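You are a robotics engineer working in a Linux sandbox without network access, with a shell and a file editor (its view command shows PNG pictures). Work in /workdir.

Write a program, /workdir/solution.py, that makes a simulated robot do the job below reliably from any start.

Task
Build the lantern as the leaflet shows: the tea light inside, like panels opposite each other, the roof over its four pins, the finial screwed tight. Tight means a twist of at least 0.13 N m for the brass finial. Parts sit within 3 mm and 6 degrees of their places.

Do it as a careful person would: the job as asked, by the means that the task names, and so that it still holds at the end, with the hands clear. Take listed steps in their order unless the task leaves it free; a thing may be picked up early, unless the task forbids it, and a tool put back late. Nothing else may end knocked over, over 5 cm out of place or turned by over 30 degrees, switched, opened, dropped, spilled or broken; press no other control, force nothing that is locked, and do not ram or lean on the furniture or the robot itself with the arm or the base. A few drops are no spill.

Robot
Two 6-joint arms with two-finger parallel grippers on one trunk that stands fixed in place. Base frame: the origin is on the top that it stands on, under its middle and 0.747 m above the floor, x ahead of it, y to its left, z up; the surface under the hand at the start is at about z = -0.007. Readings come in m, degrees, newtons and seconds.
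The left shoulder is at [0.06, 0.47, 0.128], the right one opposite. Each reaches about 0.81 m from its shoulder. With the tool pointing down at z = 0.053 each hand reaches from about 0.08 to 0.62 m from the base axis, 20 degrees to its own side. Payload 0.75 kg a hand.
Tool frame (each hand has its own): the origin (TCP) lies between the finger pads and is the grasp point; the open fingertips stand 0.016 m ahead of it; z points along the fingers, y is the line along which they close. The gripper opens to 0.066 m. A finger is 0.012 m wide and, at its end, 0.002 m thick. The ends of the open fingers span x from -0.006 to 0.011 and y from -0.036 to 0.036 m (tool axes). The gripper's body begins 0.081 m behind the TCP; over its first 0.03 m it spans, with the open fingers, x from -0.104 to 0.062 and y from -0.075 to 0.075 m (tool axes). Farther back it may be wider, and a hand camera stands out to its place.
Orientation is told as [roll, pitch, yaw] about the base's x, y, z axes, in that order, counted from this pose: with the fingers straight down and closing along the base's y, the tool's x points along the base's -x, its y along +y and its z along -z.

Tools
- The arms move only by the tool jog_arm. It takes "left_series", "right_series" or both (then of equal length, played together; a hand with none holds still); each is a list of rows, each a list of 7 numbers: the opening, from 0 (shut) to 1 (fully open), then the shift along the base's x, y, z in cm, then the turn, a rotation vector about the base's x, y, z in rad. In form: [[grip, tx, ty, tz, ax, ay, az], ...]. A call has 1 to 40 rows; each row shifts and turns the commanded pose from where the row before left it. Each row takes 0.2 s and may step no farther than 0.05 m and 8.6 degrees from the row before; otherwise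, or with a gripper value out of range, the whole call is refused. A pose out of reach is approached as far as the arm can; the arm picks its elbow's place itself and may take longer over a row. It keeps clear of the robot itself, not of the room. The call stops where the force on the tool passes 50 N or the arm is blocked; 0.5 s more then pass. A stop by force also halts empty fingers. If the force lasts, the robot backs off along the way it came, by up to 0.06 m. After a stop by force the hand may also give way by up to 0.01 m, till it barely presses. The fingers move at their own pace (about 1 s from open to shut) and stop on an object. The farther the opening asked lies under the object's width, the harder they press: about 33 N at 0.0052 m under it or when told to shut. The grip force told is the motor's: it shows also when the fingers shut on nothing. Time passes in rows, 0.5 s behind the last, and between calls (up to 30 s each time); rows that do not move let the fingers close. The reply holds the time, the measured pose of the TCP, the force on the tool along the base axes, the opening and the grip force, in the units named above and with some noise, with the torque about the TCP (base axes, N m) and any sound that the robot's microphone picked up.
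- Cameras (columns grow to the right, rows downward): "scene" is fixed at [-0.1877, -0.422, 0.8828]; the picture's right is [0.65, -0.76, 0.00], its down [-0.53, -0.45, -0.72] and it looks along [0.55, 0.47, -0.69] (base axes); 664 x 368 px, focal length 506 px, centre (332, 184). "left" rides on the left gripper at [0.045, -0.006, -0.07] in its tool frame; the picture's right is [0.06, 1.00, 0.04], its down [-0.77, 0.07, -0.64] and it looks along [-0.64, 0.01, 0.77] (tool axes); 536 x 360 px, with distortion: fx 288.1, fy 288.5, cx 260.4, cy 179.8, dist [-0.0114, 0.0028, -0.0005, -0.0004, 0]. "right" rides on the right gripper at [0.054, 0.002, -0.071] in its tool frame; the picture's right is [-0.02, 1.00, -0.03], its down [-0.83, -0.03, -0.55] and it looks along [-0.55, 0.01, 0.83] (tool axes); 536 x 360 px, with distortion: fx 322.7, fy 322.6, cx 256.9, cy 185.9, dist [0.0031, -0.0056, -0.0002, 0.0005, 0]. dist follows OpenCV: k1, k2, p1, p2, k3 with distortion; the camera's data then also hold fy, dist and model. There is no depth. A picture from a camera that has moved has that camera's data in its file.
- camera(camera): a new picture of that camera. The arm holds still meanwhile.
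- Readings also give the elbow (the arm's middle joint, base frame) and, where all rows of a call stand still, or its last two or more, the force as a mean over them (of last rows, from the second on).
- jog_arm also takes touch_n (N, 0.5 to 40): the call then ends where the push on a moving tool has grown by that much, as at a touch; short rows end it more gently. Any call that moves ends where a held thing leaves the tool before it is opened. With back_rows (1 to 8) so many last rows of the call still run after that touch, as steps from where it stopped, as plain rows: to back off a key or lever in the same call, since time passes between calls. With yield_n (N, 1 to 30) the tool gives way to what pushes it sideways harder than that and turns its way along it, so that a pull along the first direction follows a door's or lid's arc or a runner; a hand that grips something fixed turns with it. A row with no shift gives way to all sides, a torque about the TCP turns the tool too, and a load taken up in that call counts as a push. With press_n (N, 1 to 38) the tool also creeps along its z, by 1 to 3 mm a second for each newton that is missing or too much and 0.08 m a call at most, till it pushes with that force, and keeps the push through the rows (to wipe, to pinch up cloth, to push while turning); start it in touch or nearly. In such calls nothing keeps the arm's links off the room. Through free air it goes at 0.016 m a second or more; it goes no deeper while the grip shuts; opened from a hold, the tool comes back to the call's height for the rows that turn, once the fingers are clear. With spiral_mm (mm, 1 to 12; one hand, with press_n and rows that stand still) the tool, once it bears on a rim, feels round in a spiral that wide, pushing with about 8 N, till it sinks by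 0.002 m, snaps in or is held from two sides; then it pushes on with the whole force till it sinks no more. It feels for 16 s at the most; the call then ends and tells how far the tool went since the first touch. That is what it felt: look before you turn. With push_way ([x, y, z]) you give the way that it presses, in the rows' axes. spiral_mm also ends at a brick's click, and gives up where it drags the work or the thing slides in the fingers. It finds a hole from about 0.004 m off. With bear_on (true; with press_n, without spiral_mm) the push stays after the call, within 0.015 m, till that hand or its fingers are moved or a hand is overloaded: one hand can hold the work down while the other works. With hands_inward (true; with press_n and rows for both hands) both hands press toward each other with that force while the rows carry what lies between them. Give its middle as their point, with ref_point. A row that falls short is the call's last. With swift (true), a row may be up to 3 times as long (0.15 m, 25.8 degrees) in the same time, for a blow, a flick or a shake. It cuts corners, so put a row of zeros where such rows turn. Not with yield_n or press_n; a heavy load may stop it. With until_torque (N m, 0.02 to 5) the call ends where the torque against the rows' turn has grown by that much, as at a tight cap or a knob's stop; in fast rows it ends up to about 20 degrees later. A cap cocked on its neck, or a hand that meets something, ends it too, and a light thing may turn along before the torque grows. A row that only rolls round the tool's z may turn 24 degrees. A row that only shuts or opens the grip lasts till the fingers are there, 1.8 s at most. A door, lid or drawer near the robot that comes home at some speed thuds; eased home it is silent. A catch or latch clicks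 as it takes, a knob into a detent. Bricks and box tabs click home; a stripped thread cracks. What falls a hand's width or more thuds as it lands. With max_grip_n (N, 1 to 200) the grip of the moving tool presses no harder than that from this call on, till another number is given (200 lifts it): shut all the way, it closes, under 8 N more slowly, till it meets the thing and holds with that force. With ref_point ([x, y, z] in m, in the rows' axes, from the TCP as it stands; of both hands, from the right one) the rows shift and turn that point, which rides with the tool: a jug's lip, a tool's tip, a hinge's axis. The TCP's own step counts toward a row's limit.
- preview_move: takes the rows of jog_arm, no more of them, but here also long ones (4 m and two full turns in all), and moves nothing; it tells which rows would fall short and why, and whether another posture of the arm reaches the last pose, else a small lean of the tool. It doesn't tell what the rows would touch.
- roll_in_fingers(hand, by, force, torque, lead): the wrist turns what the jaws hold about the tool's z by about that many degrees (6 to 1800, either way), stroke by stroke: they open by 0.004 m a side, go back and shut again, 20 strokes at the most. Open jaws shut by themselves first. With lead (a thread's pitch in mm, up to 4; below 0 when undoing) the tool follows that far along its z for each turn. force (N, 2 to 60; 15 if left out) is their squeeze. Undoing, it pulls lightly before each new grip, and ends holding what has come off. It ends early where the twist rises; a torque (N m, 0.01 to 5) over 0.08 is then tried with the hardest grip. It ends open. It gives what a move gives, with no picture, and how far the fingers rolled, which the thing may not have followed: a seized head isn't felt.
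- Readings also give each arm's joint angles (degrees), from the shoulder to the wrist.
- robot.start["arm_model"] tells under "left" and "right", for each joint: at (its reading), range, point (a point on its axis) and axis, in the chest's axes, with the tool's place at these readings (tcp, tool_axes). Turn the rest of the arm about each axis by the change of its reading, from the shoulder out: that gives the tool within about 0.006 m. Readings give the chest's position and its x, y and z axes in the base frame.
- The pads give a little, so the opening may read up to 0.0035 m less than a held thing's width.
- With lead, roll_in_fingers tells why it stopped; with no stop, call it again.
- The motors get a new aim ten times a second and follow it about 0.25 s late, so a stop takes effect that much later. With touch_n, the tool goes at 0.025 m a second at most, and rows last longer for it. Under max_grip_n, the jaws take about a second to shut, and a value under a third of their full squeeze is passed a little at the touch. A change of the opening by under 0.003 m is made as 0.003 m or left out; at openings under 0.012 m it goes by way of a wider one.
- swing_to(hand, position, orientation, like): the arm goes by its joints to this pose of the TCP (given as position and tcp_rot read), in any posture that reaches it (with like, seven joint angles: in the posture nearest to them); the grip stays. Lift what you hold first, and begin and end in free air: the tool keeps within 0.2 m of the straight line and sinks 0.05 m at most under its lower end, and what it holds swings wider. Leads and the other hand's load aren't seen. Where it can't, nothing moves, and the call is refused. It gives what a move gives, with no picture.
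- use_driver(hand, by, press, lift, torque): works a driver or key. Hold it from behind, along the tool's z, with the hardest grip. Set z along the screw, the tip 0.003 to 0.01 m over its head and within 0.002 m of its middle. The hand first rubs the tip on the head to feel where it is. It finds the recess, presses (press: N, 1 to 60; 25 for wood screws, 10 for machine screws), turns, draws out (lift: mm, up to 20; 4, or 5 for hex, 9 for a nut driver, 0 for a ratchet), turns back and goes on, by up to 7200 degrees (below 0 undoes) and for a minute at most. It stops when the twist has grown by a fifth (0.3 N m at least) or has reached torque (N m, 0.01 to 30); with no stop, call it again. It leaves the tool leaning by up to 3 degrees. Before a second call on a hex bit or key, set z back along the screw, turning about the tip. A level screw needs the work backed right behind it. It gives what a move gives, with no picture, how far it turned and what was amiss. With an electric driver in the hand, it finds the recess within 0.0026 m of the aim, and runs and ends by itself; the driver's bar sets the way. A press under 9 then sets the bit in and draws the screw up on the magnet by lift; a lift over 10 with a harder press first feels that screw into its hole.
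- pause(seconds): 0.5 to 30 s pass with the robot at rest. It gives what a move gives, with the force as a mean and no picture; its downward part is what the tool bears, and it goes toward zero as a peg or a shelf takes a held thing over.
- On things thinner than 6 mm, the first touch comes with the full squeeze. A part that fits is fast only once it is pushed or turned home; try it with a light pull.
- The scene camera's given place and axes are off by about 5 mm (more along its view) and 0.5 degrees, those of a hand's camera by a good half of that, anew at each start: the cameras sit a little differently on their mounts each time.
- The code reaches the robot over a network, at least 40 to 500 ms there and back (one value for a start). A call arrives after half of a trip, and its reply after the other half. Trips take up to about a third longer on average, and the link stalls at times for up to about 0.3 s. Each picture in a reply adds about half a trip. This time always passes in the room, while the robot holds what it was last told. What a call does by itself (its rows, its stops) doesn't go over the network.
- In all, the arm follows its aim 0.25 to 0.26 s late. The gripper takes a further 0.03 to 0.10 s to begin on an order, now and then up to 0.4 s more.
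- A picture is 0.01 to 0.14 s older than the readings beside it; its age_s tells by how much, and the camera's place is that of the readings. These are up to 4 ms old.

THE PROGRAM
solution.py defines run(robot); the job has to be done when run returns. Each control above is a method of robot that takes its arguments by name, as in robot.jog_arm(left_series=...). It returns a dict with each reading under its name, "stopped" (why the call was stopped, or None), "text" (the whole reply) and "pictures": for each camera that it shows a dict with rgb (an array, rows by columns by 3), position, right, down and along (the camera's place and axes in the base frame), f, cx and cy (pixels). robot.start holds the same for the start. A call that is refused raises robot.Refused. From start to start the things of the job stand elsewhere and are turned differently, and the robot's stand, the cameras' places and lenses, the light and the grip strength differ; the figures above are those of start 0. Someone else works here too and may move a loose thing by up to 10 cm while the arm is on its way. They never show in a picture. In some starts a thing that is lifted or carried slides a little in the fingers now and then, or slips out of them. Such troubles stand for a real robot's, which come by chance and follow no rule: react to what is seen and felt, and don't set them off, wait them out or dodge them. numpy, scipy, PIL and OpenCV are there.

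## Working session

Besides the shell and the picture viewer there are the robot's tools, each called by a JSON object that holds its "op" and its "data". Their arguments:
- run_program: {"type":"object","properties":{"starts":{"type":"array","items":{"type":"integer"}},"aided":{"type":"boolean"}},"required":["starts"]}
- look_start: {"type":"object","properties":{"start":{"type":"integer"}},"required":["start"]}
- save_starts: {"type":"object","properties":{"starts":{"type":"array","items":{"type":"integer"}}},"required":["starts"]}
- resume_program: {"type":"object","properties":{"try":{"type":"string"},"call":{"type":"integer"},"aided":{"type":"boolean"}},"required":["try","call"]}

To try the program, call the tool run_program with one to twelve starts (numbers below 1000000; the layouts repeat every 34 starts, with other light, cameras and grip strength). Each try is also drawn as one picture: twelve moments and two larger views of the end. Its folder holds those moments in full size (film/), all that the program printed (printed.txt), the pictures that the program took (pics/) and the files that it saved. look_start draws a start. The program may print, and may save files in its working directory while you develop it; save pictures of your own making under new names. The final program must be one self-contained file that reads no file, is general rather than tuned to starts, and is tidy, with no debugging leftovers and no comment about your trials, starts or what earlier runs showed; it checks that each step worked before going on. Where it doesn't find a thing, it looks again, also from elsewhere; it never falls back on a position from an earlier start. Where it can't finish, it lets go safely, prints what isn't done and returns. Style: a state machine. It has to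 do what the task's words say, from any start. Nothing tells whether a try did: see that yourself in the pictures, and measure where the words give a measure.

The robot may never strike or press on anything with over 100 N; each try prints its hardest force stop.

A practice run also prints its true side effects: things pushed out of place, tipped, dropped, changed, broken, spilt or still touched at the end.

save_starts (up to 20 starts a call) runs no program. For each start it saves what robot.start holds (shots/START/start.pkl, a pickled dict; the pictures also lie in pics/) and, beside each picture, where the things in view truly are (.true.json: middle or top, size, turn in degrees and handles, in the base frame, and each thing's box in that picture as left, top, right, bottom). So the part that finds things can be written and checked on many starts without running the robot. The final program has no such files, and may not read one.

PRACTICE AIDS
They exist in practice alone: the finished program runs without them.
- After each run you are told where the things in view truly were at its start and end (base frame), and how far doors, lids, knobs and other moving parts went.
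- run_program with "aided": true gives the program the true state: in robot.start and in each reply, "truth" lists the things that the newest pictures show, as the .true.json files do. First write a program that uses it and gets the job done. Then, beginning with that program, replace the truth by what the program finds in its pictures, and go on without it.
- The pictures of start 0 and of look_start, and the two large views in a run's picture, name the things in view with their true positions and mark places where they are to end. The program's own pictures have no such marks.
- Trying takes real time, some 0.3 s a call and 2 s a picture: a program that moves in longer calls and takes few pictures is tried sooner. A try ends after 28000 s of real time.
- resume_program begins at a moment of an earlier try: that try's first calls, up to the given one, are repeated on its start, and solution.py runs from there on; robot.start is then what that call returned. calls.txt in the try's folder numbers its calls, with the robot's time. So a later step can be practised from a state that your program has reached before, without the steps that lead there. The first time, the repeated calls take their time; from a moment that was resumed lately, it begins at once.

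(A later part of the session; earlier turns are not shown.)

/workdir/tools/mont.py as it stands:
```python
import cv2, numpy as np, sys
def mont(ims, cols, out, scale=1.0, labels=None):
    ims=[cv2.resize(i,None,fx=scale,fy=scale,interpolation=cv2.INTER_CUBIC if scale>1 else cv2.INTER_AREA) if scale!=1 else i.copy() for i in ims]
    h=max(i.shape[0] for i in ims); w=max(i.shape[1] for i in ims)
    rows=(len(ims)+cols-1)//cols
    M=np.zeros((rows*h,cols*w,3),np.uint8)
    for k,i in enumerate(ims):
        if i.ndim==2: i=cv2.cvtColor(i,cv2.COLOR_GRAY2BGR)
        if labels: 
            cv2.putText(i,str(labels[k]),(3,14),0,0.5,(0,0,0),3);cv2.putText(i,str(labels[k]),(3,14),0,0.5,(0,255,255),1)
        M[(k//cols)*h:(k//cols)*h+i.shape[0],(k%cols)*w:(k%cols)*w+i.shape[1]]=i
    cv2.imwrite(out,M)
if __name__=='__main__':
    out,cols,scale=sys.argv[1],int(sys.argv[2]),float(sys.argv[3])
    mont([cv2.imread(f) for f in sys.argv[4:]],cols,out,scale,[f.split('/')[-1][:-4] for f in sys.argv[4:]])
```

View /workdir/view/a.jpg

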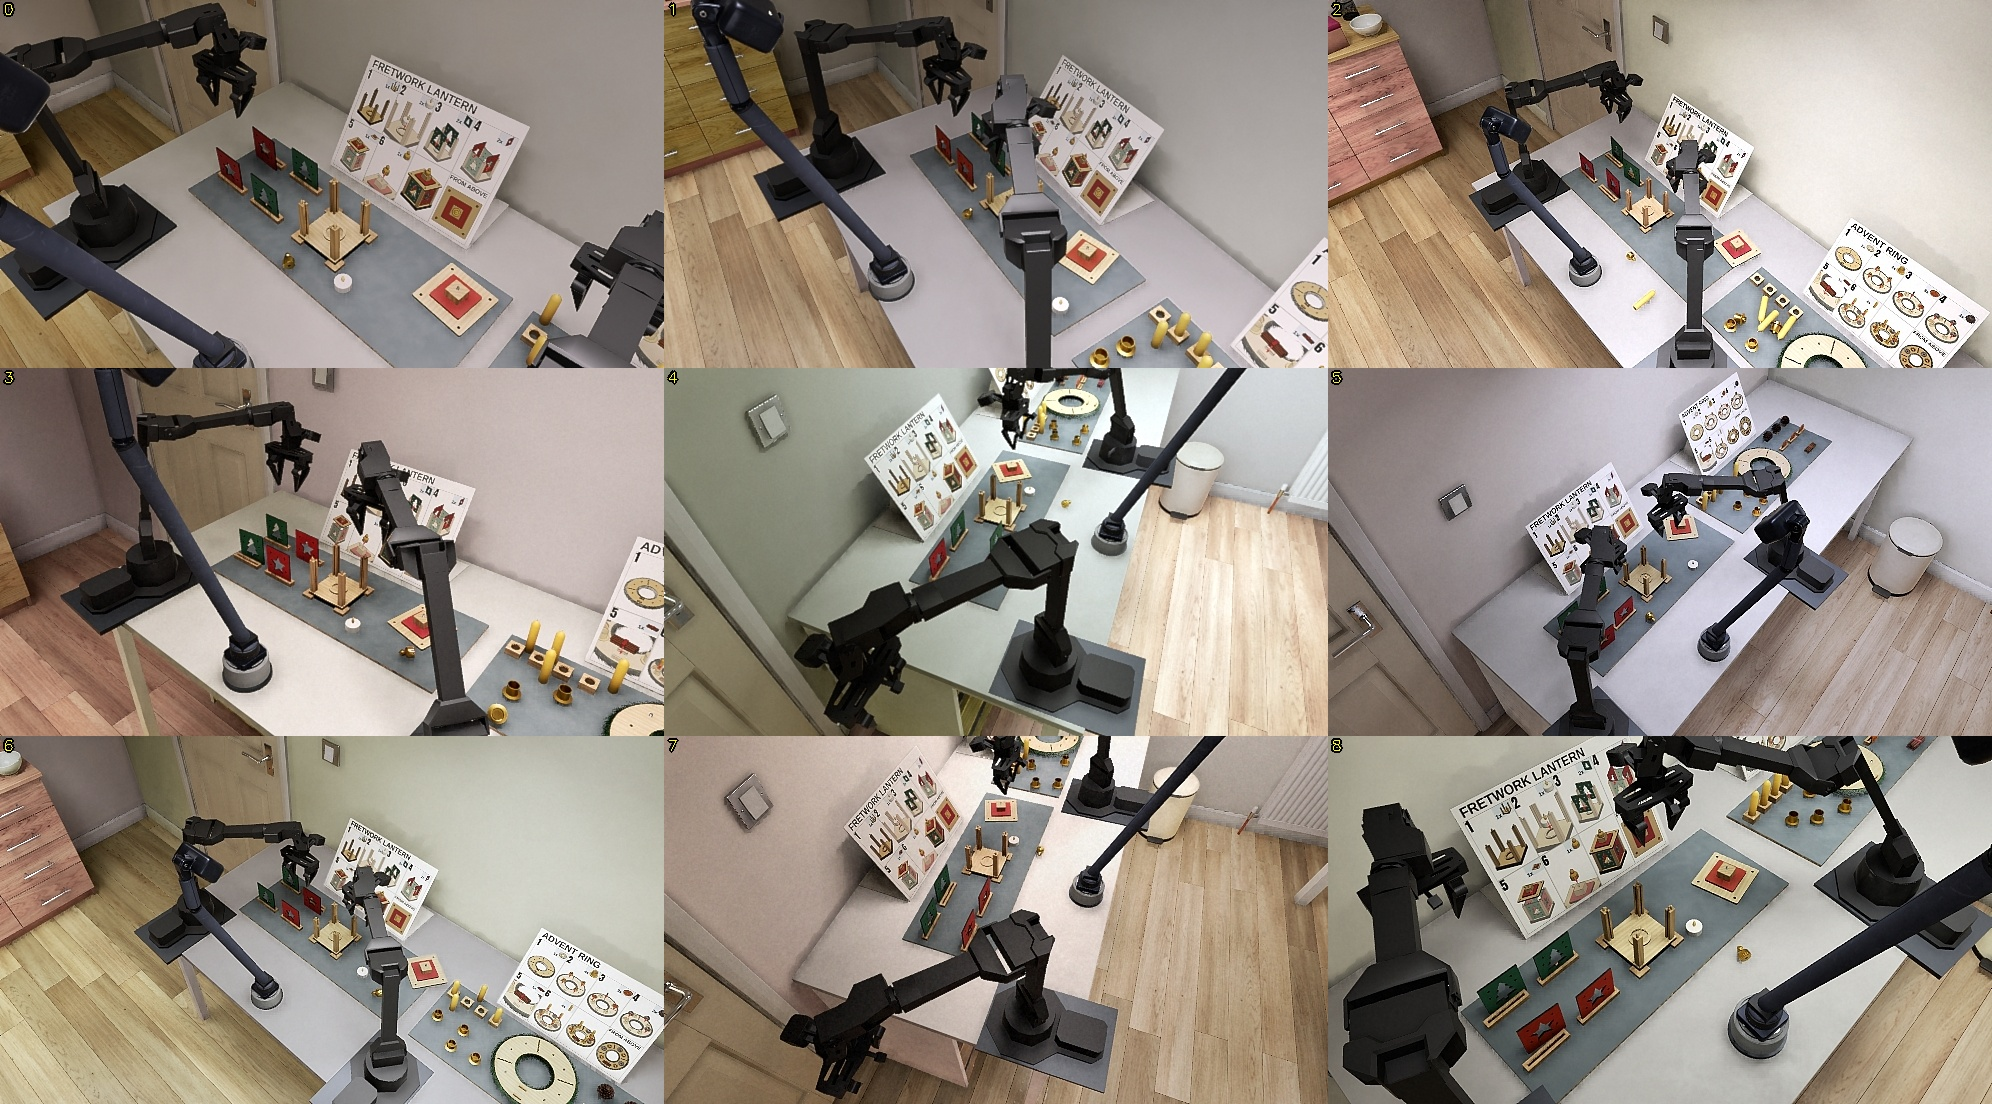

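View /workdir/view/b.png

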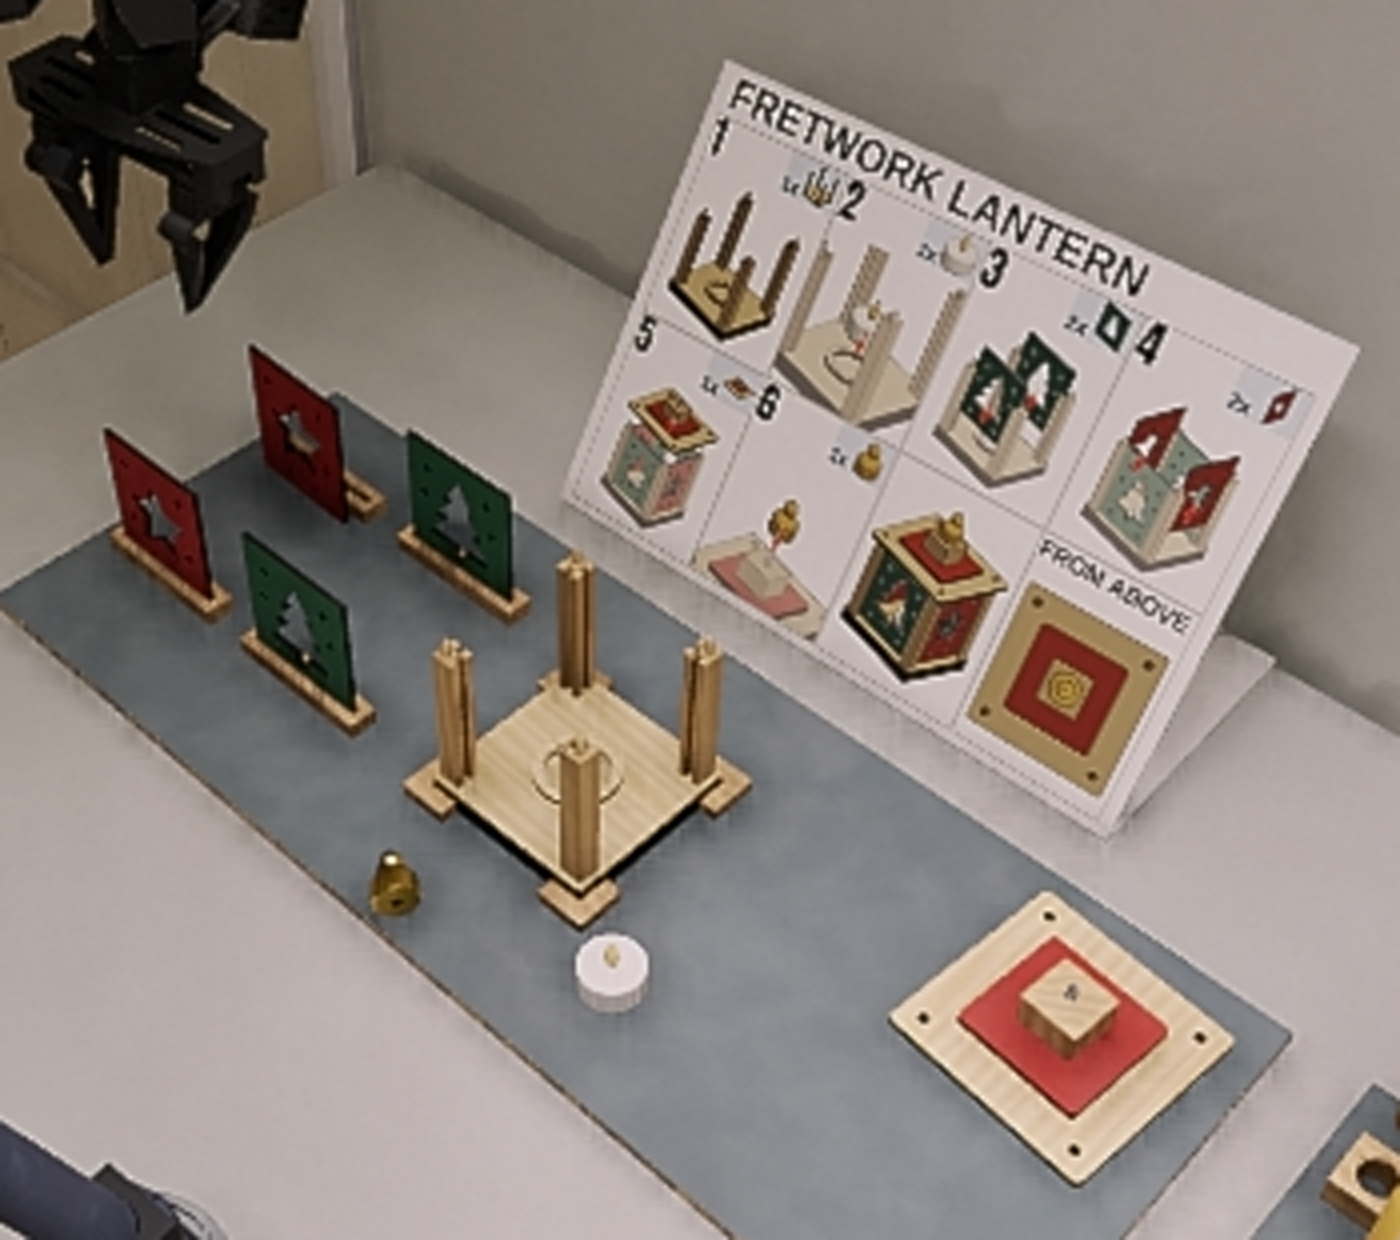

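```bash
cd /workdir && python3 -c "
import json,pickle
for i in range(34):
    T={}
    for c in ['scene','left','right']:
        for a in json.load(open(f'shots/{i}/pics/000_{c}.true.json'))['things']:
            T[(a['name'],tuple(a['centre']))]=a
    s=''
    for a in T.values():
        n=a['name']
        k={'battery tea light':'T','fir panel':'F','star panel':'S','lantern roof':'R','brass finial':'N','lantern frame':'L'}.get(n)
        if k and (k not in 'FS' or a['tilt']!=0 or k+'(' not in s): s+=f\" {k}({'x'.join(str(round(v*1000)) for v in a['size'])},t{a['tilt']},z{a['foot_top_z'][0]*1000:.0f})\"
    print(i,s)
for i in range(0,34,2):
    s=pickle.load(open(f'shots/{i}/start.pkl','rb'))
    p=s['pictures']
    print(i,s['left_position'],s['right_position'],[s['arm_model'][h]['point'][1] for h in ['left','right']],p['scene']['position'],p['scene']['f'],p['left']['f'],p['right']['f'],p['left']['rgb'].shape[:2],p['scene']['rgb'].shape[:2])
"
python3 -c "
import sys; sys.path.insert(0,'tools')
from mont import *
import json
ims=[];lab=[]
for i in range(34):
    t=json.load(open(f'shots/{i}/pics/000_scene.true.json'))['things']
    im=cv2.imread(f'shots/{i}/pics/000_scene.png')
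    b=np.array([a['box'] for a in t if 'panel' in a['name'] and 'box' in a])
    x0,y0=b[:,:2].min(0)-12;x1,y1=b[:,2:].max(0)+12
    s=max(x1-x0,y1-y0)
    c=im[max(0,y0):y0+s,max(0,x0):x0+s]
    ims.append(cv2.resize(c,(280,280),interpolation=cv2.INTER_CUBIC));lab.append(i)
mont(ims,7,'view/a.jpg',1,lab)
"

```

```text
0  T(37x37x36,t0,z2) F(88x4x98,t0,z2) S(88x4x98,t0,z2) R(124x124x42,t0,z2) N(27x27x35,t90,z2) L(116x116x124,t0,z2)
1  T(36x36x35,t0,z4) F(85x4x95,t0,z4) S(85x4x95,t0,z4) R(121x121x41,t0,z4) N(26x26x35,t90,z4) L(113x113x121,t0,z4)
2  T(37x37x36,t0,z3) F(87x4x97,t0,z3) S(87x4x97,t0,z3) R(123x123x42,t0,z3) N(26x26x35,t90,z-10) L(116x116x123,t0,z3)
3  T(37x37x36,t0,z-1) F(86x4x95,t0,z-1) S(86x4x95,t0,z-1) R(122x122x41,t0,z-1) N(26x26x35,t90,z-1) L(114x114x122,t0,z-1)
4  T(36x36x35,t0,z8) F(83x4x93,t0,z8) S(83x4x93,t0,z8) R(118x118x40,t0,z8) N(25x25x34,t90,z0) L(111x111x118,t0,z8)
5  T(37x37x36,t0,z3) F(87x4x97,t0,z3) S(87x4x97,t0,z3) R(123x123x42,t0,z3) N(26x26x35,t90,z3) L(115x115x123,t0,z3)
6  T(38x38x37,t0,z6) F(89x4x99,t0,z6) S(89x4x99,t0,z6) R(126x126x43,t0,z6) N(27x27x36,t90,z6) L(118x118x126,t0,z6)
7  T(36x36x35,t0,z3) F(85x4x94,t0,z3) S(85x4x94,t0,z3) R(120x120x41,t0,z3) N(26x26x34,t90,z-6) L(113x113x120,t0,z3)
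8  T(35x35x34,t0,z-1) F(82x4x92,t0,z-1) S(82x4x92,t0,z-1) R(117x117x40,t0,z-1) N(25x25x33,t90,z-9) L(109x109x117,t0,z-1)
9  T(35x35x34,t0,z3) F(82x4x91,t0,z3) S(82x4x91,t0,z3) R(116x116x40,t0,z3) N(25x25x33,t90,z3) L(109x109x116,t0,z3)
10  T(35x35x34,t0,z6) F(82x4x91,t0,z6) S(82x4x91,t0,z6) R(116x116x40,t0,z6) N(25x25x33,t90,z6) L(109x109x116,t0,z6)
11  T(35x35x34,t0,z2) F(82x4x92,t0,z2) S(82x4x92,t0,z2) R(117x117x40,t0,z2) N(25x25x33,t90,z-7) L(109x109x117,t0,z2)
12  T(36x36x35,t0,z1) F(85x4x95,t0,z1) S(85x4x95,t0,z1) R(120x120x41,t0,z1) N(26x26x34,t90,z-11) L(113x113x120,t0,z1)
13  T(35x35x34,t0,z0) F(83x4x92,t0,z0) S(83x4x92,t0,z0) R(117x117x40,t0,z0) N(25x25x34,t90,z-9) L(110x110x117,t0,z0)
14  T(37x37x36,t0,z8) F(87x4x97,t0,z8) S(87x4x97,t0,z8) R(123x123x42,t0,z8) N(26x26x35,t90,z8)
15  T(38x38x37,t0,z4) F(88x4x98,t0,z4) S(88x4x98,t0,z4) R(125x125x43,t0,z4) N(27x27x36,t90,z4) L(117x117x125,t0,z4)
16  T(35x35x34,t0,z6) F(83x4x92,t0,z6) S(83x4x92,t0,z6) R(117x117x40,t0,z6) N(25x25x33,t90,z6) L(109x109x117,t0,z6)
17  T(38x38x37,t0,z-1) F(89x4x99,t0,z-1) S(89x4x99,t0,z-1) R(126x126x43,t0,z-1) N(27x27x36,t90,z-1) L(118x118x126,t0,z-1)
18  T(38x38x37,t0,z4) F(88x4x98,t0,z4) S(88x4x98,t0,z4) R(125x125x43,t0,z4) N(27x27x36,t90,z4) L(117x117x125,t0,z4)
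19  T(36x36x35,t0,z5) F(85x4x95,t0,z5) S(85x4x95,t0,z5) R(121x121x41,t0,z5) N(26x26x35,t90,z5) L(113x113x121,t0,z5)
20  T(37x37x36,t0,z9) F(87x4x97,t0,z9) S(87x4x97,t0,z9) R(124x124x42,t0,z9) N(26x26x35,t90,z9) L(116x116x124,t0,z9)
21  T(37x37x36,t0,z5) F(86x4x96,t0,z5) S(86x4x96,t0,z5) R(122x122x42,t0,z5) N(26x26x35,t90,z5) L(114x114x122,t0,z5)
22  T(37x37x36,t0,z4) F(87x4x97,t0,z4) S(87x4x97,t0,z4) R(124x124x42,t0,z4) N(27x27x35,t114,z-18) L(116x116x124,t0,z4)
23  T(36x36x35,t0,z-1) F(84x4x94,t0,z-1) S(84x4x94,t0,z-1) R(119x119x41,t0,z-1) N(26x26x34,t90,z-1) L(111x111x119,t0,z-1)
24  T(37x37x36,t0,z8) F(86x4x96,t0,z8) S(86x4x96,t0,z8) R(122x122x42,t0,z8) N(26x26x35,t90,z8) L(114x114x122,t0,z8)
25  T(37x37x36,t0,z0) F(87x4x97,t0,z0) S(87x4x97,t0,z0) R(124x124x42,t0,z0) N(27x27x35,t90,z0) L(116x116x124,t0,z0)
26  T(38x38x37,t0,z2) F(89x4x99,t0,z2) S(89x4x99,t0,z2) R(126x126x43,t0,z2) N(27x27x36,t90,z2) L(118x118x126,t0,z2)
27  T(35x35x34,t0,z1) F(83x4x92,t0,z1) S(83x4x92,t0,z1) R(117x117x40,t0,z1) N(25x25x33,t90,z1) L(110x110x117,t0,z1)
28  T(36x36x35,t0,z7) F(84x4x94,t0,z7) S(84x4x94,t0,z7) R(119x119x41,t0,z7) N(26x26x34,t90,z-2) L(112x112x119,t0,z7)
29  T(36x36x35,t0,z1) F(85x4x95,t0,z1) S(85x4x95,t0,z1) R(120x120x41,t0,z1) N(26x26x34,t90,z1) L(113x113x120,t0,z1)
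30  T(38x38x37,t0,z6) F(89x4x99,t0,z6) S(89x4x99,t0,z6) R(126x126x43,t0,z6) N(27x27x36,t90,z6) L(118x118x126,t0,z6)
31  T(36x36x35,t0,z9) F(85x4x94,t0,z9) S(85x4x94,t0,z9) R(120x120x41,t0,z9) N(26x26x34,t90,z9) L(112x112x120,t0,z9)
32  T(35x35x34,t0,z5) F(83x4x92,t0,z5) S(83x4x92,t0,z5) R(117x117x40,t0,z5) N(25x25x34,t90,z5) L(110x110x117,t0,z5)
33  T(37x37x36,t0,z3) F(87x4x96,t0,z3) S(87x4x96,t0,z3) R(123x123x42,t0,z3) N(26x26x35,t90,z3) L(115x115x123,t0,z3)
0 [0.3483, 0.334, 0.254] [0.3954, -0.47, 0.204] [[0.06, 0.47, 0.0], [0.06, -0.47, 0.0]] [-0.1877 -0.422   0.8828] 505.5 288.1 322.7 (360, 536) (368, 664)
2 [0.3897, 0.3403, 0.2656] [0.3423, -0.0912, 0.2297] [[0.06, 0.47, 0.0], [0.06, -0.47, 0.0]] [-0.4173 -0.9162  1.4321] 505.5 293.7 297.3 (360, 536) (368, 664)
4 [0.2924, 0.7516, 0.2216] [0.3418, -0.0923, 0.2336] [[0.06, 0.47, 0.0], [0.06, -0.47, 0.0]] [-0.0047  0.9716  0.9114] 419.2 291.4 288.7 (360, 536) (368, 664)
6 [0.3235, 0.1464, 0.2344] [0.3294, -0.1302, 0.2337] [[0.06, 0.47, 0.0], [0.06, -0.47, 0.0]] [-0.5299 -0.807   1.4705] 505.5 292.3 324.4 (360, 536) (368, 664)
8 [0.4133, 0.3608, 0.2259] [0.3512, -0.0461, 0.2248] [[0.06, 0.47, 0.0], [0.06, -0.47, 0.0]] [-0.2055  0.3987  0.8725] 505.5 289.0 289.9 (360, 536) (368, 664)
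10 [0.2802, 0.311, 0.339] [0.3952, -0.4696, 0.204] [[0.06, 0.47, 0.0], [0.06, -0.47, 0.0]] [-0.2367 -0.4568  0.8826] 505.5 296.2 273.1 (360, 536) (368, 664)
12 [0.349, 0.2319, 0.2296] [0.3432, -0.0859, 0.2284] [[0.06, 0.47, 0.0], [0.06, -0.47, 0.0]] [-0.7162  0.9323  1.2015] 505.5 290.6 259.1 (360, 536) (368, 664)
14 [0.2825, 0.3096, 0.3588] [0.395, -0.4703, 0.2037] [[0.06, 0.47, 0.0], [0.06, -0.47, 0.0]] [-0.1344 -0.5804  0.8312] 505.5 259.1 308.9 (360, 536) (368, 664)
16 [0.3436, 0.0864, 0.232] [0.3499, -0.2293, 0.2333] [[0.06, 0.47, 0.0], [0.06, -0.47, 0.0]] [-0.0204  1.1269  1.3452] 505.5 296.1 296.6 (360, 536) (368, 664)
18 [0.3134, 0.1655, 0.2326] [0.3301, -0.1292, 0.2324] [[0.06, 0.47, 0.0], [0.06, -0.47, 0.0]] [0.0166 0.5074 0.8608] 505.5 296.5 315.1 (360, 536) (368, 664)
20 [0.3126, 0.1677, 0.2633] [0.3375, -0.1084, 0.235] [[0.06, 0.47, 0.0], [0.06, -0.47, 0.0]] [-0.0189  0.441   0.9475] 505.5 277.7 244.5 (360, 536) (368, 664)
22 [0.3362, 0.1136, 0.2566] [0.333, -0.1208, 0.2311] [[0.06, 0.47, 0.0], [0.06, -0.47, 0.0]] [-0.6874  1.008   1.0739] 505.5 292.8 308.7 (360, 536) (368, 664)
24 [0.3238, 0.2656, 0.2846] [0.2899, -0.0133, 0.2336] [[0.06, 0.47, 0.0], [0.06, -0.47, 0.0]] [-0.2843 -0.5895  1.0988] 505.5 314.9 270.3 (360, 536) (368, 664)
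26 [0.33, 0.1285, 0.2294] [0.3088, -0.1739, 0.2843] [[0.06, 0.47, 0.0], [0.06, -0.47, 0.0]] [-0.8043 -1.339   1.5136] 505.5 250.2 324.3 (360, 536) (368, 664)
28 [0.3189, 0.3652, 0.2698] [0.3954, -0.4704, 0.2035] [[0.06, 0.47, 0.0], [0.06, -0.47, 0.0]] [-0.3301 -0.5455  0.7681] 505.5 277.6 288.8 (360, 536) (368, 664)
30 [0.3189, 0.1557, 0.2792] [0.3292, -0.1305, 0.2338] [[0.06, 0.47, 0.0], [0.06, -0.47, 0.0]] [-0.8113  1.3016  1.5358] 505.5 258.2 300.5 (360, 536) (368, 664)
32 [0.3233, 0.1457, 0.2677] [0.2682, -0.1113, 0.2866] [[0.06, 0.47, 0.0], [0.06, -0.47, 0.0]] [-0.3078  0.546   1.1412] 505.5 283.6 277.7 (360, 536) (368, 664)
```

View /workdir/view/a.jpg

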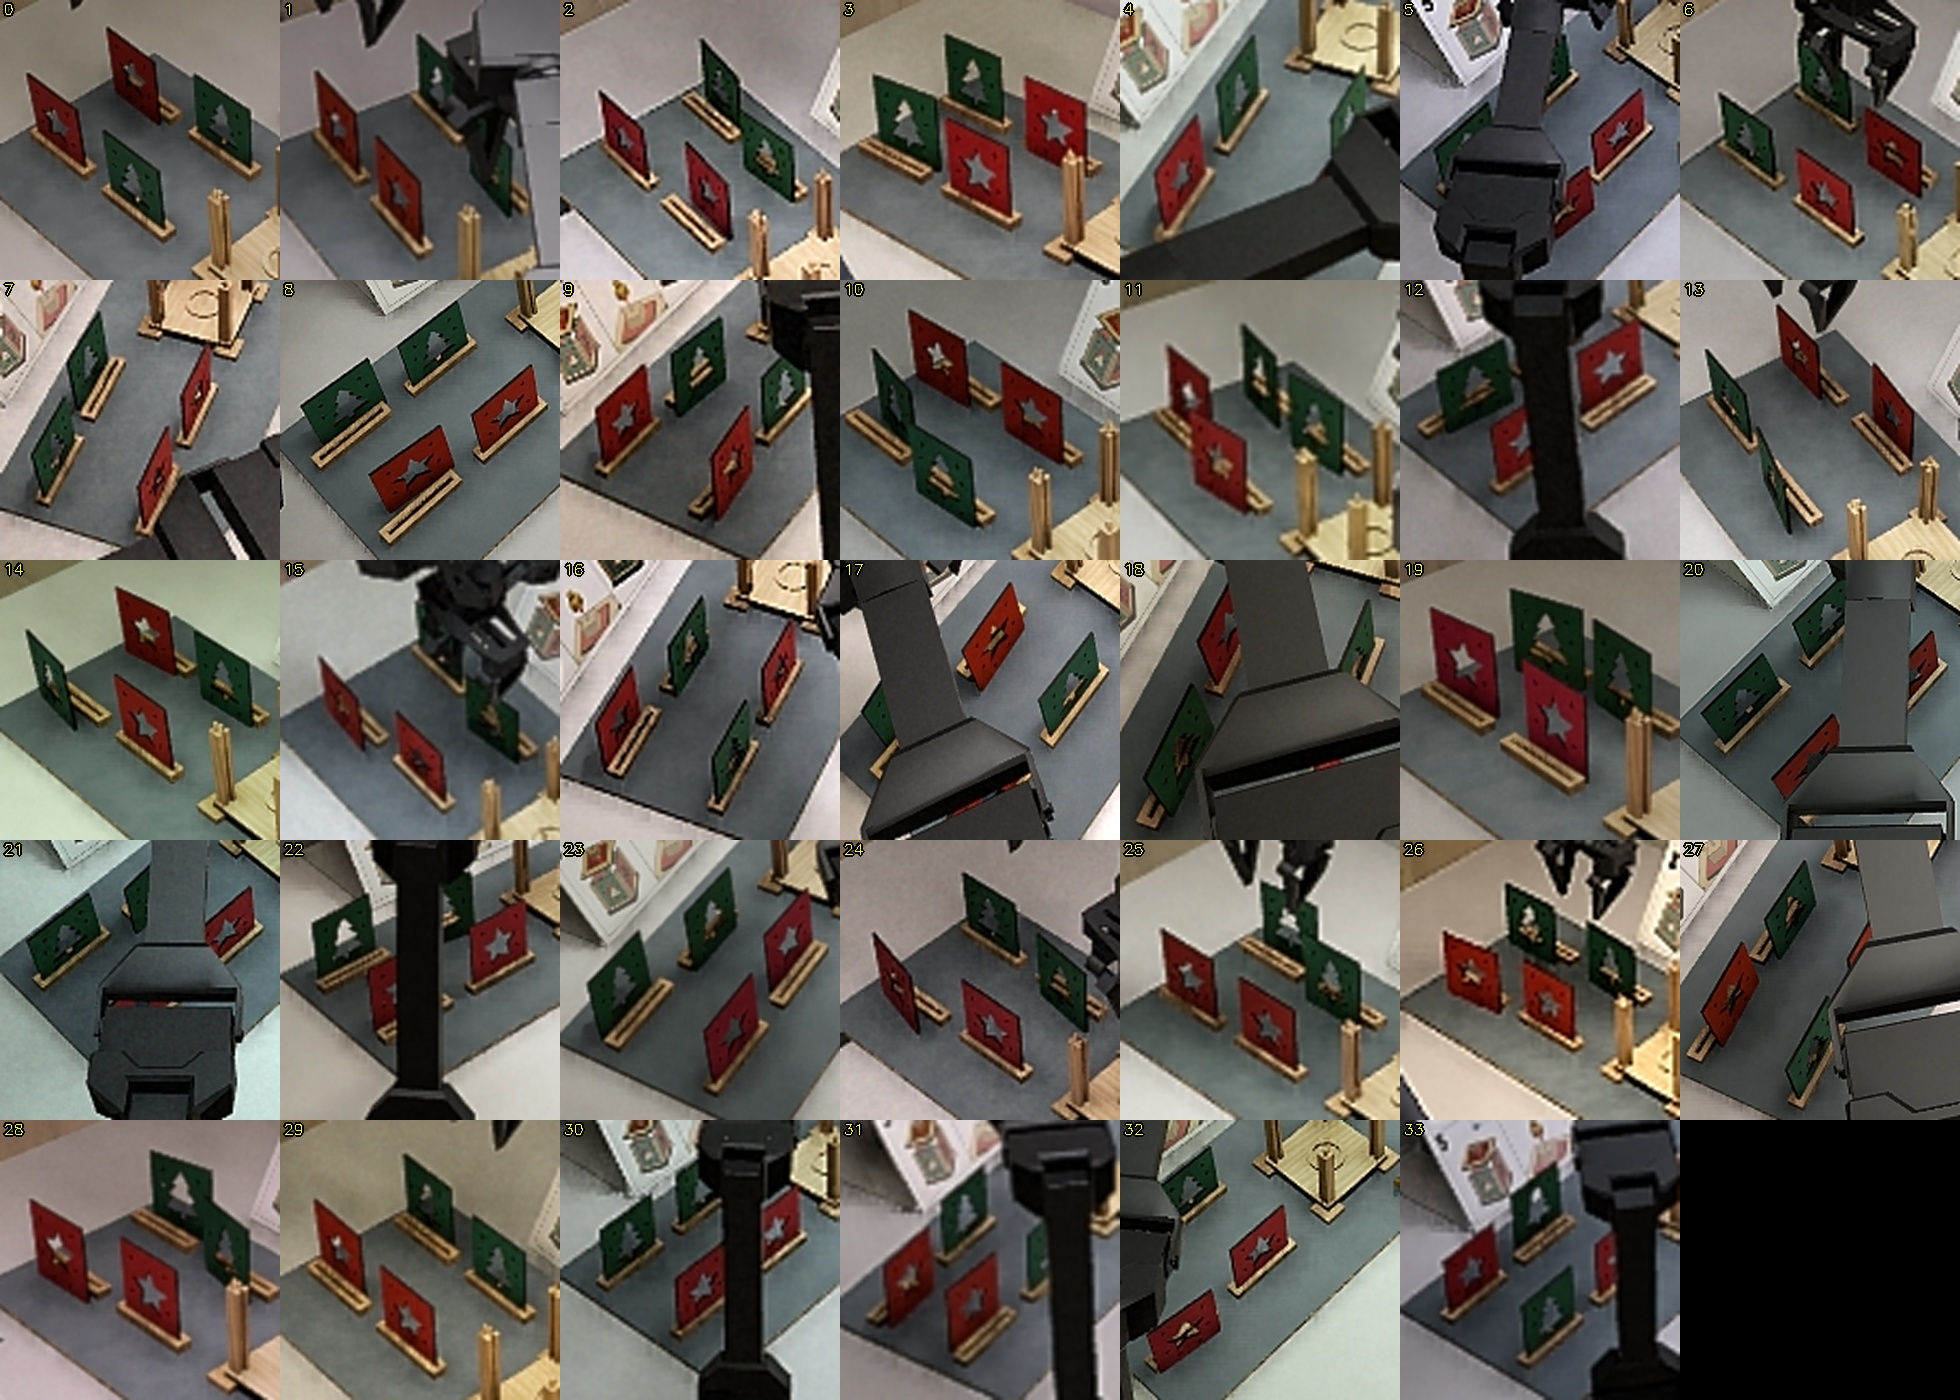

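```bash
cd /workdir
cat > solution.py <<'E'
import numpy as np, pickle, time
from scipy.spatial.transform import Rotation as Rot
DOWN=np.diag([-1.,1,-1])
def rot(rpy): return Rot.from_euler('xyz',rpy,degrees=True).as_matrix()@DOWN
LOG=[]
class Arm:
    def __init__(s,robot,h):
        s.r=robot;s.h=h;s.last=robot.start;s.g=1.0
        s.cp,s.cR=s.pose()
    def pose(s): return np.array(s.last[s.h+'_position']),rot(s.last[s.h+'_tcp_rot'])
    def go(s,p,R,g=None,wait=1,**k):
        if g is not None:s.g=g
        d=np.array(p)-s.cp; w=Rot.from_matrix(R@s.cR.T).as_rotvec()
        n=int(max(1,np.ceil(np.linalg.norm(d)/0.035),np.ceil(np.linalg.norm(w)/0.14)))
        rows=[[s.g,*(d*100/n),*(w/n)]]*n+[[s.g,0,0,0,0,0,0]]*wait
        s.last=s.r.jog_arm(**{s.h+'_series':[[float(v) for v in r] for r in rows]},**k)
        s.cp=np.array(p,float);s.cR=R
        q,Q=s.pose()
        print(s.h,'t',s.last['time'],'cmd',np.round(s.cp,4),'err',np.round((q-s.cp)*1000,1),np.round(Rot.from_matrix(Q@R.T).as_rotvec(degrees=True),1),s.last['stopped'],s.last[s.h+'_wrist_force'],s.last[s.h+'_joint angles'],list(s.last['pictures']))
    def pic(s,c=None):
        r=s.r.camera(camera=c or s.h); LOG.append(r); return r
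def run(robot):
    print(robot.start['truth'])
    L=Arm(robot,'left');R=Arm(robot,'right')
    L.go([.35,.334,.254],rot([0,0,0]))
    print(L.last['text']); print(L.last.keys())
    L.go([.35,.334,.254],rot([0,0,0]))
    L.go([.35,.334,.254],rot([0,0,0]))
    L.go([.28,.055,.20],rot([0,0,0])); r=L.pic()
    print(r['text']); print(r.keys())
    L.go([.31,.055,.16],rot([0,0,0])); L.pic()
    L.go([.375,.055,.17],rot([0,25,0])); L.pic()
    L.go([.375,.12,.17],rot([0,0,-90])); L.pic()
    L.go([.34,.10,.16],rot([0,0,-45])); L.pic()
    L.go([.42,.055,.2],rot([0,-30,0])); L.pic()
    L.go([.3,.334,.254],rot([0,0,0]))
    for g in (0.5,0.2,0.0):
        L.go([.3,.334,.254],rot([0,0,0]),g); L.pic()
    R.go([.35,-.237,.2],rot([0,0,0]))
    R.go([.37,-.237,.09],rot([0,0,0])); R.pic()
    R.go([.39,-.237,.08],rot([0,25,0])); R.pic()
    R.go([.27,-.06,.2],rot([0,0,60]))
    R.go([.28,-.055,.07],rot([0,0,60])); R.pic()
    R.go([.25,.07,.2],rot([0,0,39]))
    R.go([.245,.075,.06],rot([0,0,39])); R.pic()
    R.go([.25,.07,.2],rot([0,0,39]))
    R.go([.26,.08,.2],rot([0,0,129]))
    R.go([.26,.08,.07],rot([0,0,129])); R.pic()
    R.go([.26,.08,.2],rot([0,0,129]))
    pickle.dump(LOG,open('log.pkl','wb'))
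E
```

```text
(no output)
```

{"op": "run_program", "data": {"starts": [0], "aided": true}}

```text
start 0: the program ran to its end; ended at 45 s after 38 calls; force stops 0; side effects: none; picture: runs/003_start0/film.png
truly, at the start (base frame, m): battery tea light middle [0.287, -0.042, 0.02], turned -29.0 degrees; fir panel middle [0.333, 0.231, 0.05], turned 86.0 degrees; fir panel middle [0.461, 0.222, 0.05], turned 86.0 degrees; star panel middle [0.342, 0.363, 0.05], turned 86.0 degrees; star panel middle [0.454, 0.357, 0.05], turned 83.0 degrees; lantern roof middle [0.412, -0.237, 0.023], turned 171.0 degrees; brass finial middle [0.257, 0.086, 0.015], turned 39.0 degrees; beeswax candle middle [0.381, -0.416, 0.048], turned -148.0 degrees; beeswax candle middle [0.458, -0.515, 0.048], turned -61.0 degrees; beeswax candle middle [0.479, -0.398, 0.048], turned -134.0 degrees; brass candle cup middle [0.353, -0.481, 0.019], turned -64.0 degrees; beeswax candle middle [0.463, -0.591, 0.048], turned -70.0 degrees; advent ring middle [0.32, -0.738, 0.017], turned -94.0 degrees; advent board middle [0.32, -0.739, 0.006], turned -94.0 degrees; advent leaflet middle [0.583, -0.756, 0.125], turned -94.0 degrees; lantern frame middle [0.375, 0.055, 0.064], turned -94.0 degrees
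truly, at the end (base frame, m): battery tea light middle [0.287, -0.042, 0.02], turned -29.0 degrees; fir panel middle [0.333, 0.231, 0.05], turned 86.0 degrees; fir panel middle [0.461, 0.222, 0.05], turned 86.0 degrees; star panel middle [0.342, 0.363, 0.05], turned 86.0 degrees; star panel middle [0.454, 0.357, 0.05], turned 83.0 degrees; lantern roof middle [0.412, -0.237, 0.023], turned 171.0 degrees; brass finial middle [0.259, 0.084, 0.015], turned -39.0 degrees; lantern frame middle [0.375, 0.055, 0.064], turned -94.0 degrees; lantern board middle [0.375, 0.055, 0.003], turned -94.0 degrees; lantern leaflet middle [0.648, 0.015, 0.125], turned -93.0 degrees
] [47.7, 22.1, 0.0, 73.8, 2.8, 84.3, -42.6] []
left t 14.5 cmd [0.34 0.1  0.16] err [ -6.9   1.5 -15.5] [-1.1 -0.9  0.1] None [5.7, -6.2, -0.7] [53.5, 19.8, 0.0, 79.1, 0.0, 79.9, 8.5] []
left t 16.9 cmd [0.42  0.055 0.2  ] err [-9.2  3.2 -4.5] [ 0.2 -3.2 -0.4] None [-4.8, 10.7, -3.2] [59.6, 24.3, 0.0, 68.5, -29.8, 71.5, 64.7] []
left t 19.7 cmd [0.3   0.334 0.254] err [-5.6 -2.4 -3.8] [ 0.2 -3.  -0.2] None [5.5, -3.7, 2.1] [31.8, -17.9, 0.0, 104.6, -1.7, 91.0, 31.5] []
left t 21.1 cmd [0.3   0.334 0.254] err [-6.2 -1.9 -4.1] [ 0.3 -2.8 -0.2] None [5.5, -4.0, 2.0] [31.8, -18.0, 0.0, 104.6, -1.7, 91.2, 31.5] []
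left t 22.5 cmd [0.3   0.334 0.254] err [-6.4 -1.7 -3.6] [ 0.3 -2.9 -0.2] None [6.1, -5.2, 2.9] [31.8, -18.1, 0.0, 104.6, -1.7, 91.2, 31.5] []
left t 24.0 cmd [0.3   0.334 0.254] err [-6.3 -1.6 -3.6] [ 0.3 -3.  -0.2] None [5.9, -3.3, 2.7] [31.8, -18.1, 0.0, 104.6, -1.8, 91.2, 31.5] []
right t 26.4 cmd [ 0.35  -0.237  0.2  ] err [-1.8 -2.5 -0.3] [-0.5 -0.4  0.1] None [-7.6, -5.5, -3.9] [39.0, 2.1, 0.0, 93.0, -0.6, 85.0, 38.9] []
right t 28.0 cmd [ 0.37  -0.237  0.09 ] err [-0.5  1.2  5. ] [-0.2 -0.8 -0.1] None [0.9, 1.6, 3.3] [37.4, 10.0, 0.0, 103.3, -0.6, 66.3, 37.7] []
right t 29.8 cmd [ 0.39  -0.237  0.08 ] err [-3.2 -1.   0.2] [-0.8 -0.7  0.2] None [-9.0, -4.7, -1.5] [29.8, 27.4, 0.0, 83.1, 11.1, 91.3, 27.9] []
right t 32.6 cmd [ 0.27 -0.06  0.2 ] err [  0.7  -0.6 -11.8] [-1.1  0.7 -0.6] None [-1.8, -4.4, -5.0] [62.7, 21.4, 0.0, 68.1, 0.2, 91.8, 3.2] []
right t 34.2 cmd [ 0.28  -0.055  0.07 ] err [-1.3 -0.1  3.8] [ 0.6 -0.4 -0.2] None [1.0, 2.4, 2.9] [62.2, 25.7, 0.0, 83.6, -0.1, 70.1, 2.4] []
right t 36.4 cmd [0.25 0.07 0.2 ] err [  6.1 -23.2 -25.4] [-0.2 -0.3  3.6] None [-1.1, -6.5, -1.9] [69.3, 53.0, 0.0, 14.7, -0.3, 112.4, 26.6] []
right t 38.3 cmd [0.245 0.075 0.06 ] err [  6.3 -24.2 -26.3] [-0.3 -0.3  3.6] None [2.5, 6.3, 2.5] [69.9, 47.1, 0.0, 53.5, -0.3, 79.6, 27.4] []
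right t 40.3 cmd [0.25 0.07 0.2 ] err [  2.8 -22.8 -26.8] [-0.3 -0.3  3.5] None [-4.3, -9.9, -3.4] [69.7, 51.3, 0.0, 18.5, -0.3, 110.4, 27.0] []
right t 41.8 cmd [0.26 0.08 0.2 ] err [ -5.3 -31.8 -27.6] [ -0.2  -0.2 -60.6] None [-1.5, -2.2, 0.3] [69.5, 54.4, 0.0, 12.5, -0.2, 113.3, 0.9] []
right t 43.4 cmd [0.26 0.08 0.07] err [ -4.6 -33.9 -28.8] [ -0.2  -0.3 -60.5] None [2.4, 12.9, 8.2] [69.4, 46.0, 0.0, 54.0, -0.3, 80.2, 0.9] []
right t 45.2 cmd [0.26 0.08 0.2 ] err [ -4.5 -32.4 -26.5] [  0.   -0.3 -60.4] None [-4.5, -9.8, -3.3] [69.4, 51.8, 0.0, 17.5, -0.3, 110.8, 0.6] []
```

```bash
cd /workdir; ls runs/003_start0 runs/003_start0/pics; cut -c1-700 runs/003_start0/printed.txt | head -48; cat runs/003_start0/calls.txt | head -12 | cut -c1-200; python3 tools/mont.py view/a.jpg 3 1.2 runs/003_start0/pics/*_left.png;  python3 tools/mont.py view/b.jpg 3 1.2 runs/003_start0/pics/*_right.png
```

```text
runs/003_start0:
calls.txt
film
film.png
log.pkl
pics
printed.txt
solution.py

runs/003_start0/pics:
000_left.json
000_left.png
000_right.json
000_right.png
000_scene.json
000_scene.png
006_left.json
006_left.png
008_left.json
008_left.png
010_left.json
010_left.png
013_left.json
013_left.png
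015_left.json
015_left.png
017_left.json
017_left.png
021_left.json
021_left.png
023_left.json
023_left.png
025_left.json
025_left.png
029_right.json
029_right.png
031_right.json
031_right.png
035_right.json
035_right.png
039_right.json
039_right.png
044_right.json
044_right.png
[{'name': 'battery tea light', 'centre': [0.287, -0.042, 0.02], 'size': [0.037, 0.037, 0.036], 'yaw': -29.0, 'tilt': 0, 'foot_top_z': [0.002, 0.038]}, {'name': 'fir panel', 'centre': [0.333, 0.231, 0.05], 'size': [0.088, 0.004, 0.098], 'yaw': 86.0, 'tilt': 0, 'foot_top_z': [0.002, 0.099]}, {'name': 'fir panel', 'centre': [0.461, 0.222, 0.05], 'size': [0.088, 0.004, 0.098], 'yaw': 86.0, 'tilt': 0, 'foot_top_z': [0.002, 0.099]}, {'name': 'star panel', 'centre': [0.342, 0.363, 0.05], 'size': [0.088, 0.004, 0.098], 'yaw': 86.0, 'tilt': 0, 'foot_top_z': [0.002, 0.099]}, {'name': 'star panel', 'centre': [0.454, 0.357, 0.05], 'size': [0.088, 0.004, 0.098], 'yaw': 83.0, 'tilt': 0, 'foot_top_z': [0.0
left t 1.1 cmd [0.35  0.334 0.254] err [-0.4 -0.9  0.2] [0.  0.2 0. ] None [2.0, -2.0, 3.7] [25.3, -7.2, 0.0, 93.2, 0.1, 94.2, 25.2] []
time: 1.1
left_position: [0.3496, 0.3331, 0.2542]
left_tcp_rot: [0.0, 0.2, 0.0]
left_wrist_force: [2.0, -2.0, 3.7]
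left_wrist_torque: [0.13, 0.17, 0.05]
left_finger_gap: 0.0659
left_grasp_force: 0.1
left_joint angles: [25.3, -7.2, 0.0, 93.2, 0.1, 94.2, 25.2]
left_elbow: [0.0801, 0.4609, 0.4332]
right_position: [0.3953, -0.47, 0.204]
right_tcp_rot: [-0.1, 0.6, 0.3]
right_wrist_force: [-3.5, -0.8, -2.4]
right_wrist_torque: [0.05, -0.2, 0.0]
right_finger_gap: 0.0659
right_grasp_force: 0.1
right_joint angles: [0.0, -3.9, 0.0, 99.2, -0.1, 85.3, -0.3]
right_elbow: [0.099, -0.4701, 0.431]
left joints allow a turn about the tool's z of: [200.0, -150.0]
chest position: [-0.0, 0.0001, 0.1281]
chest axes: [[1.0, 0.0, 0.0], [0.0, 1.0, 0.0], [0.0, 0.0, 1.0]]
dict_keys(['stopped', 'text', 'time', 'left_position', 'left_tcp_rot', 'left_wrist_force', 'left_wrist_torque', 'left_finger_gap', 'left_grasp_force', 'left_joint angles', 'left_elbow', 'right_position', 'right_tcp_rot', 'right_wrist_force', 'right_wrist_torque', 'right_finger_gap', 'right_grasp_force', 'right_joint angles', 'right_elbow', "left joints allow a turn about the tool's z of", 'chest position', 'chest axes', 'truth', 'pictures'])
left t 2.1 cmd [0.35  0.334 0.254] err [-0.4 -0.9  0.2] [0.  0.2 0. ] None [2.5, -2.5, 3.0] [25.3, -7.2, 0.0, 93.2, 0.1, 94.2, 25.2] []
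left t 3.1 cmd [0.35  0.334 0.254] err [-0.4 -0.9  0.2] [0.  0.2 0. ] None [2.1, -1.5, 3.1] [25.3, -7.2, 0.0, 93.2, 0.1, 94.2, 25.2] []
left t 5.8 cmd [0.28  0.055 0.2  ] err [-0.5  2.2 -0.1] [ 0.1 -0.4 -0.1] None [-5.6, 10.4, -4.2] [62.1, 22.0, 0.0, 65.0, -0.3, 92.9, 62.0] []
taken
dict_keys(['stopped', 'text', 'taken', 'truth', 'pictures'])
left t 7.3 cmd [0.31  0.055 0.16 ] err [-2.1  0.7  3. ] [-0.2 -0.6 -0. ] None [0.7, -2.5, 4.3] [59.3, 25.1, 0.0, 67.0, -0.3, 87.4, 59.3] []
left t 8.9 cmd [0.375 0.055 0.17 ] err [-9.4 -0.6 -5.1] [ 0.2 -3.6  0.2] None [-6.6, 6.7, -3.4] [47.7, 54.5, 0.0, 16.5, 18.6, 122.4, 56.1] []
left t 12.3 cmd [0.375 0.12  0.17 ] err [ -8.6  -0.9 -16.3] [-1.8  2.2  0.1] None [8.0, -9.2, 2.5] [47.7, 22.1, 0.0, 73.8, 2.8, 84.3, -42.6] []
left t 14.5 cmd [0.34 0.1  0.16] err [ -6.9   1.5 -15.5] [-1.1 -0.9  0.1] None [5.7, -6.2, -0.7] [53.5, 19.8, 0.0, 79.1, 0.0, 79.9, 8.5] []
left t 16.9 cmd [0.42  0.055 0.2  ] err [-9.2  3.2 -4.5] [ 0.2 -3.2 -0.4] None [-4.8, 10.7, -3.2] [59.6, 24.3, 0.0, 68.5, -29.8, 71.5, 64.7] []
left t 19.7 cmd [0.3   0.334 0.254] err [-5.6 -2.4 -3.8] [ 0.2 -3.  -0.2] None [5.5, -3.7, 2.1] [31.8, -17.9, 0.0, 104.6, -1.7, 91.0, 31.5] []
left t 21.1 cmd [0.3   0.334 0.254] err [-6.2 -1.9 -4.1] [ 0.3 -2.8 -0.2] None [5.5, -4.0, 2.0] [31.8, -18.0, 0.0, 104.6, -1.7, 91.2, 31.5] []
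left t 22.5 cmd [0.3   0.334 0.254] err [-6.4 -1.7 -3.6] [ 0.3 -2.9 -0.2] None [6.1, -5.2, 2.9] [31.8, -18.1, 0.0, 104.6, -1.7, 91.2, 31.5] []
left t 24.0 cmd [0.3   0.334 0.254] err [-6.3 -1.6 -3.6] [ 0.3 -3.  -0.2] None [5.9, -3.3, 2.7] [31.8, -18.1, 0.0, 104.6, -1.8, 91.2, 31.5] []
right t 26.4 cmd [ 0.35  -0.237  0.2  ] err [-1.8 -2.5 -0.3] [-0.5 -0.4  0.1] None [-7.6, -5.5, -3.9] [39.0, 2.1, 0.0, 93.0, -0.6, 85.0, 38.9] []
right t 28.0 cmd [ 0.37  -0.237  0.09 ] err [-0.5  1.2  5. ] [-0.2 -0.8 -0.1] None [0.9, 1.6, 3.3] [37.4, 10.0, 0.0, 103.3, -0.6, 66.3, 37.7] []
right t 29.8 cmd [ 0.39  -0.237  0.08 ] err [-3.2 -1.   0.2] [-0.8 -0.7  0.2] None [-9.0, -4.7, -1.5] [29.8, 27.4, 0.0, 83.1, 11.1, 91.3, 27.9] []
right t 32.6 cmd [ 0.27 -0.06  0.2 ] err [  0.7  -0.6 -11.8] [-1.1  0.7 -0.6] None [-1.8, -4.4, -5.0] [62.7, 21.4, 0.0, 68.1, 0.2, 91.8, 3.2] []
right t 34.2 cmd [ 0.28  -0.055  0.07 ] err [-1.3 -0.1  3.8] [ 0.6 -0.4 -0.2] None [1.0, 2.4, 2.9] [62.2, 25.7, 0.0, 83.6, -0.1, 70.1, 2.4] []
right t 36.4 cmd [0.25 0.07 0.2 ] err [  6.1 -23.2 -25.4] [-0.2 -0.3  3.6] None [-1.1, -6.5, -1.9] [69.3, 53.0, 0.0, 14.7, -0.3, 112.4, 26.6] []
right t 38.3 cmd [0.245 0.075 0.06 ] err [  6.3 -24.2 -26.3] [-0.3 -0.3  3.6] None [2.5, 6.3, 2.5] [69.9, 47.1, 0.0, 53.5, -0.3, 79.6, 27.4] []
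right t 40.3 cmd [0.25 0.07 0.2 ] err [  2.8 -22.8 -26.8] [-0.3 -0.3  3.5] None [-4.3, -9.9, -3.4] [69.7, 51.3, 0.0, 18.5, -0.3, 110.4, 27.0] []
right t 41.8 cmd [0.26 0.08 0.2 ] err [ -5.3 -31.8 -27.6] [ -0.2  -0.2 -60.6] None [-1.5, -2.2, 0.3] [69.5, 54.4, 0.0, 12.5, -0.2, 113.3, 0.9] []
right t 43.4 cmd [0.26 0.08 0.07] err [ -4.6 -33.9 -28.8] [ -0.2  -0.3 -60.5] None [2.4, 12.9, 8.2] [69.4, 46.0, 0.0, 54.0, -0.3, 80.2, 0.9] []
right t 45.2 cmd [0.26 0.08 0.2 ] err [ -4.5 -32.4 -26.5] [  0.   -0.3 -60.4] None [-4.5, -9.8, -3.3] [69.4, 51.8, 0.0, 17.5, -0.3, 110.8, 0.6] []
1 1.1 s jog_arm
2 2.1 s jog_arm
3 3.1 s jog_arm
4 5.8 s jog_arm
5 6.0 s camera
6 7.3 s jog_arm
7 7.4 s camera
8 8.9 s jog_arm
9 9.0 s camera
10 12.3 s jog_arm
11 12.4 s camera
12 14.5 s jog_arm
```

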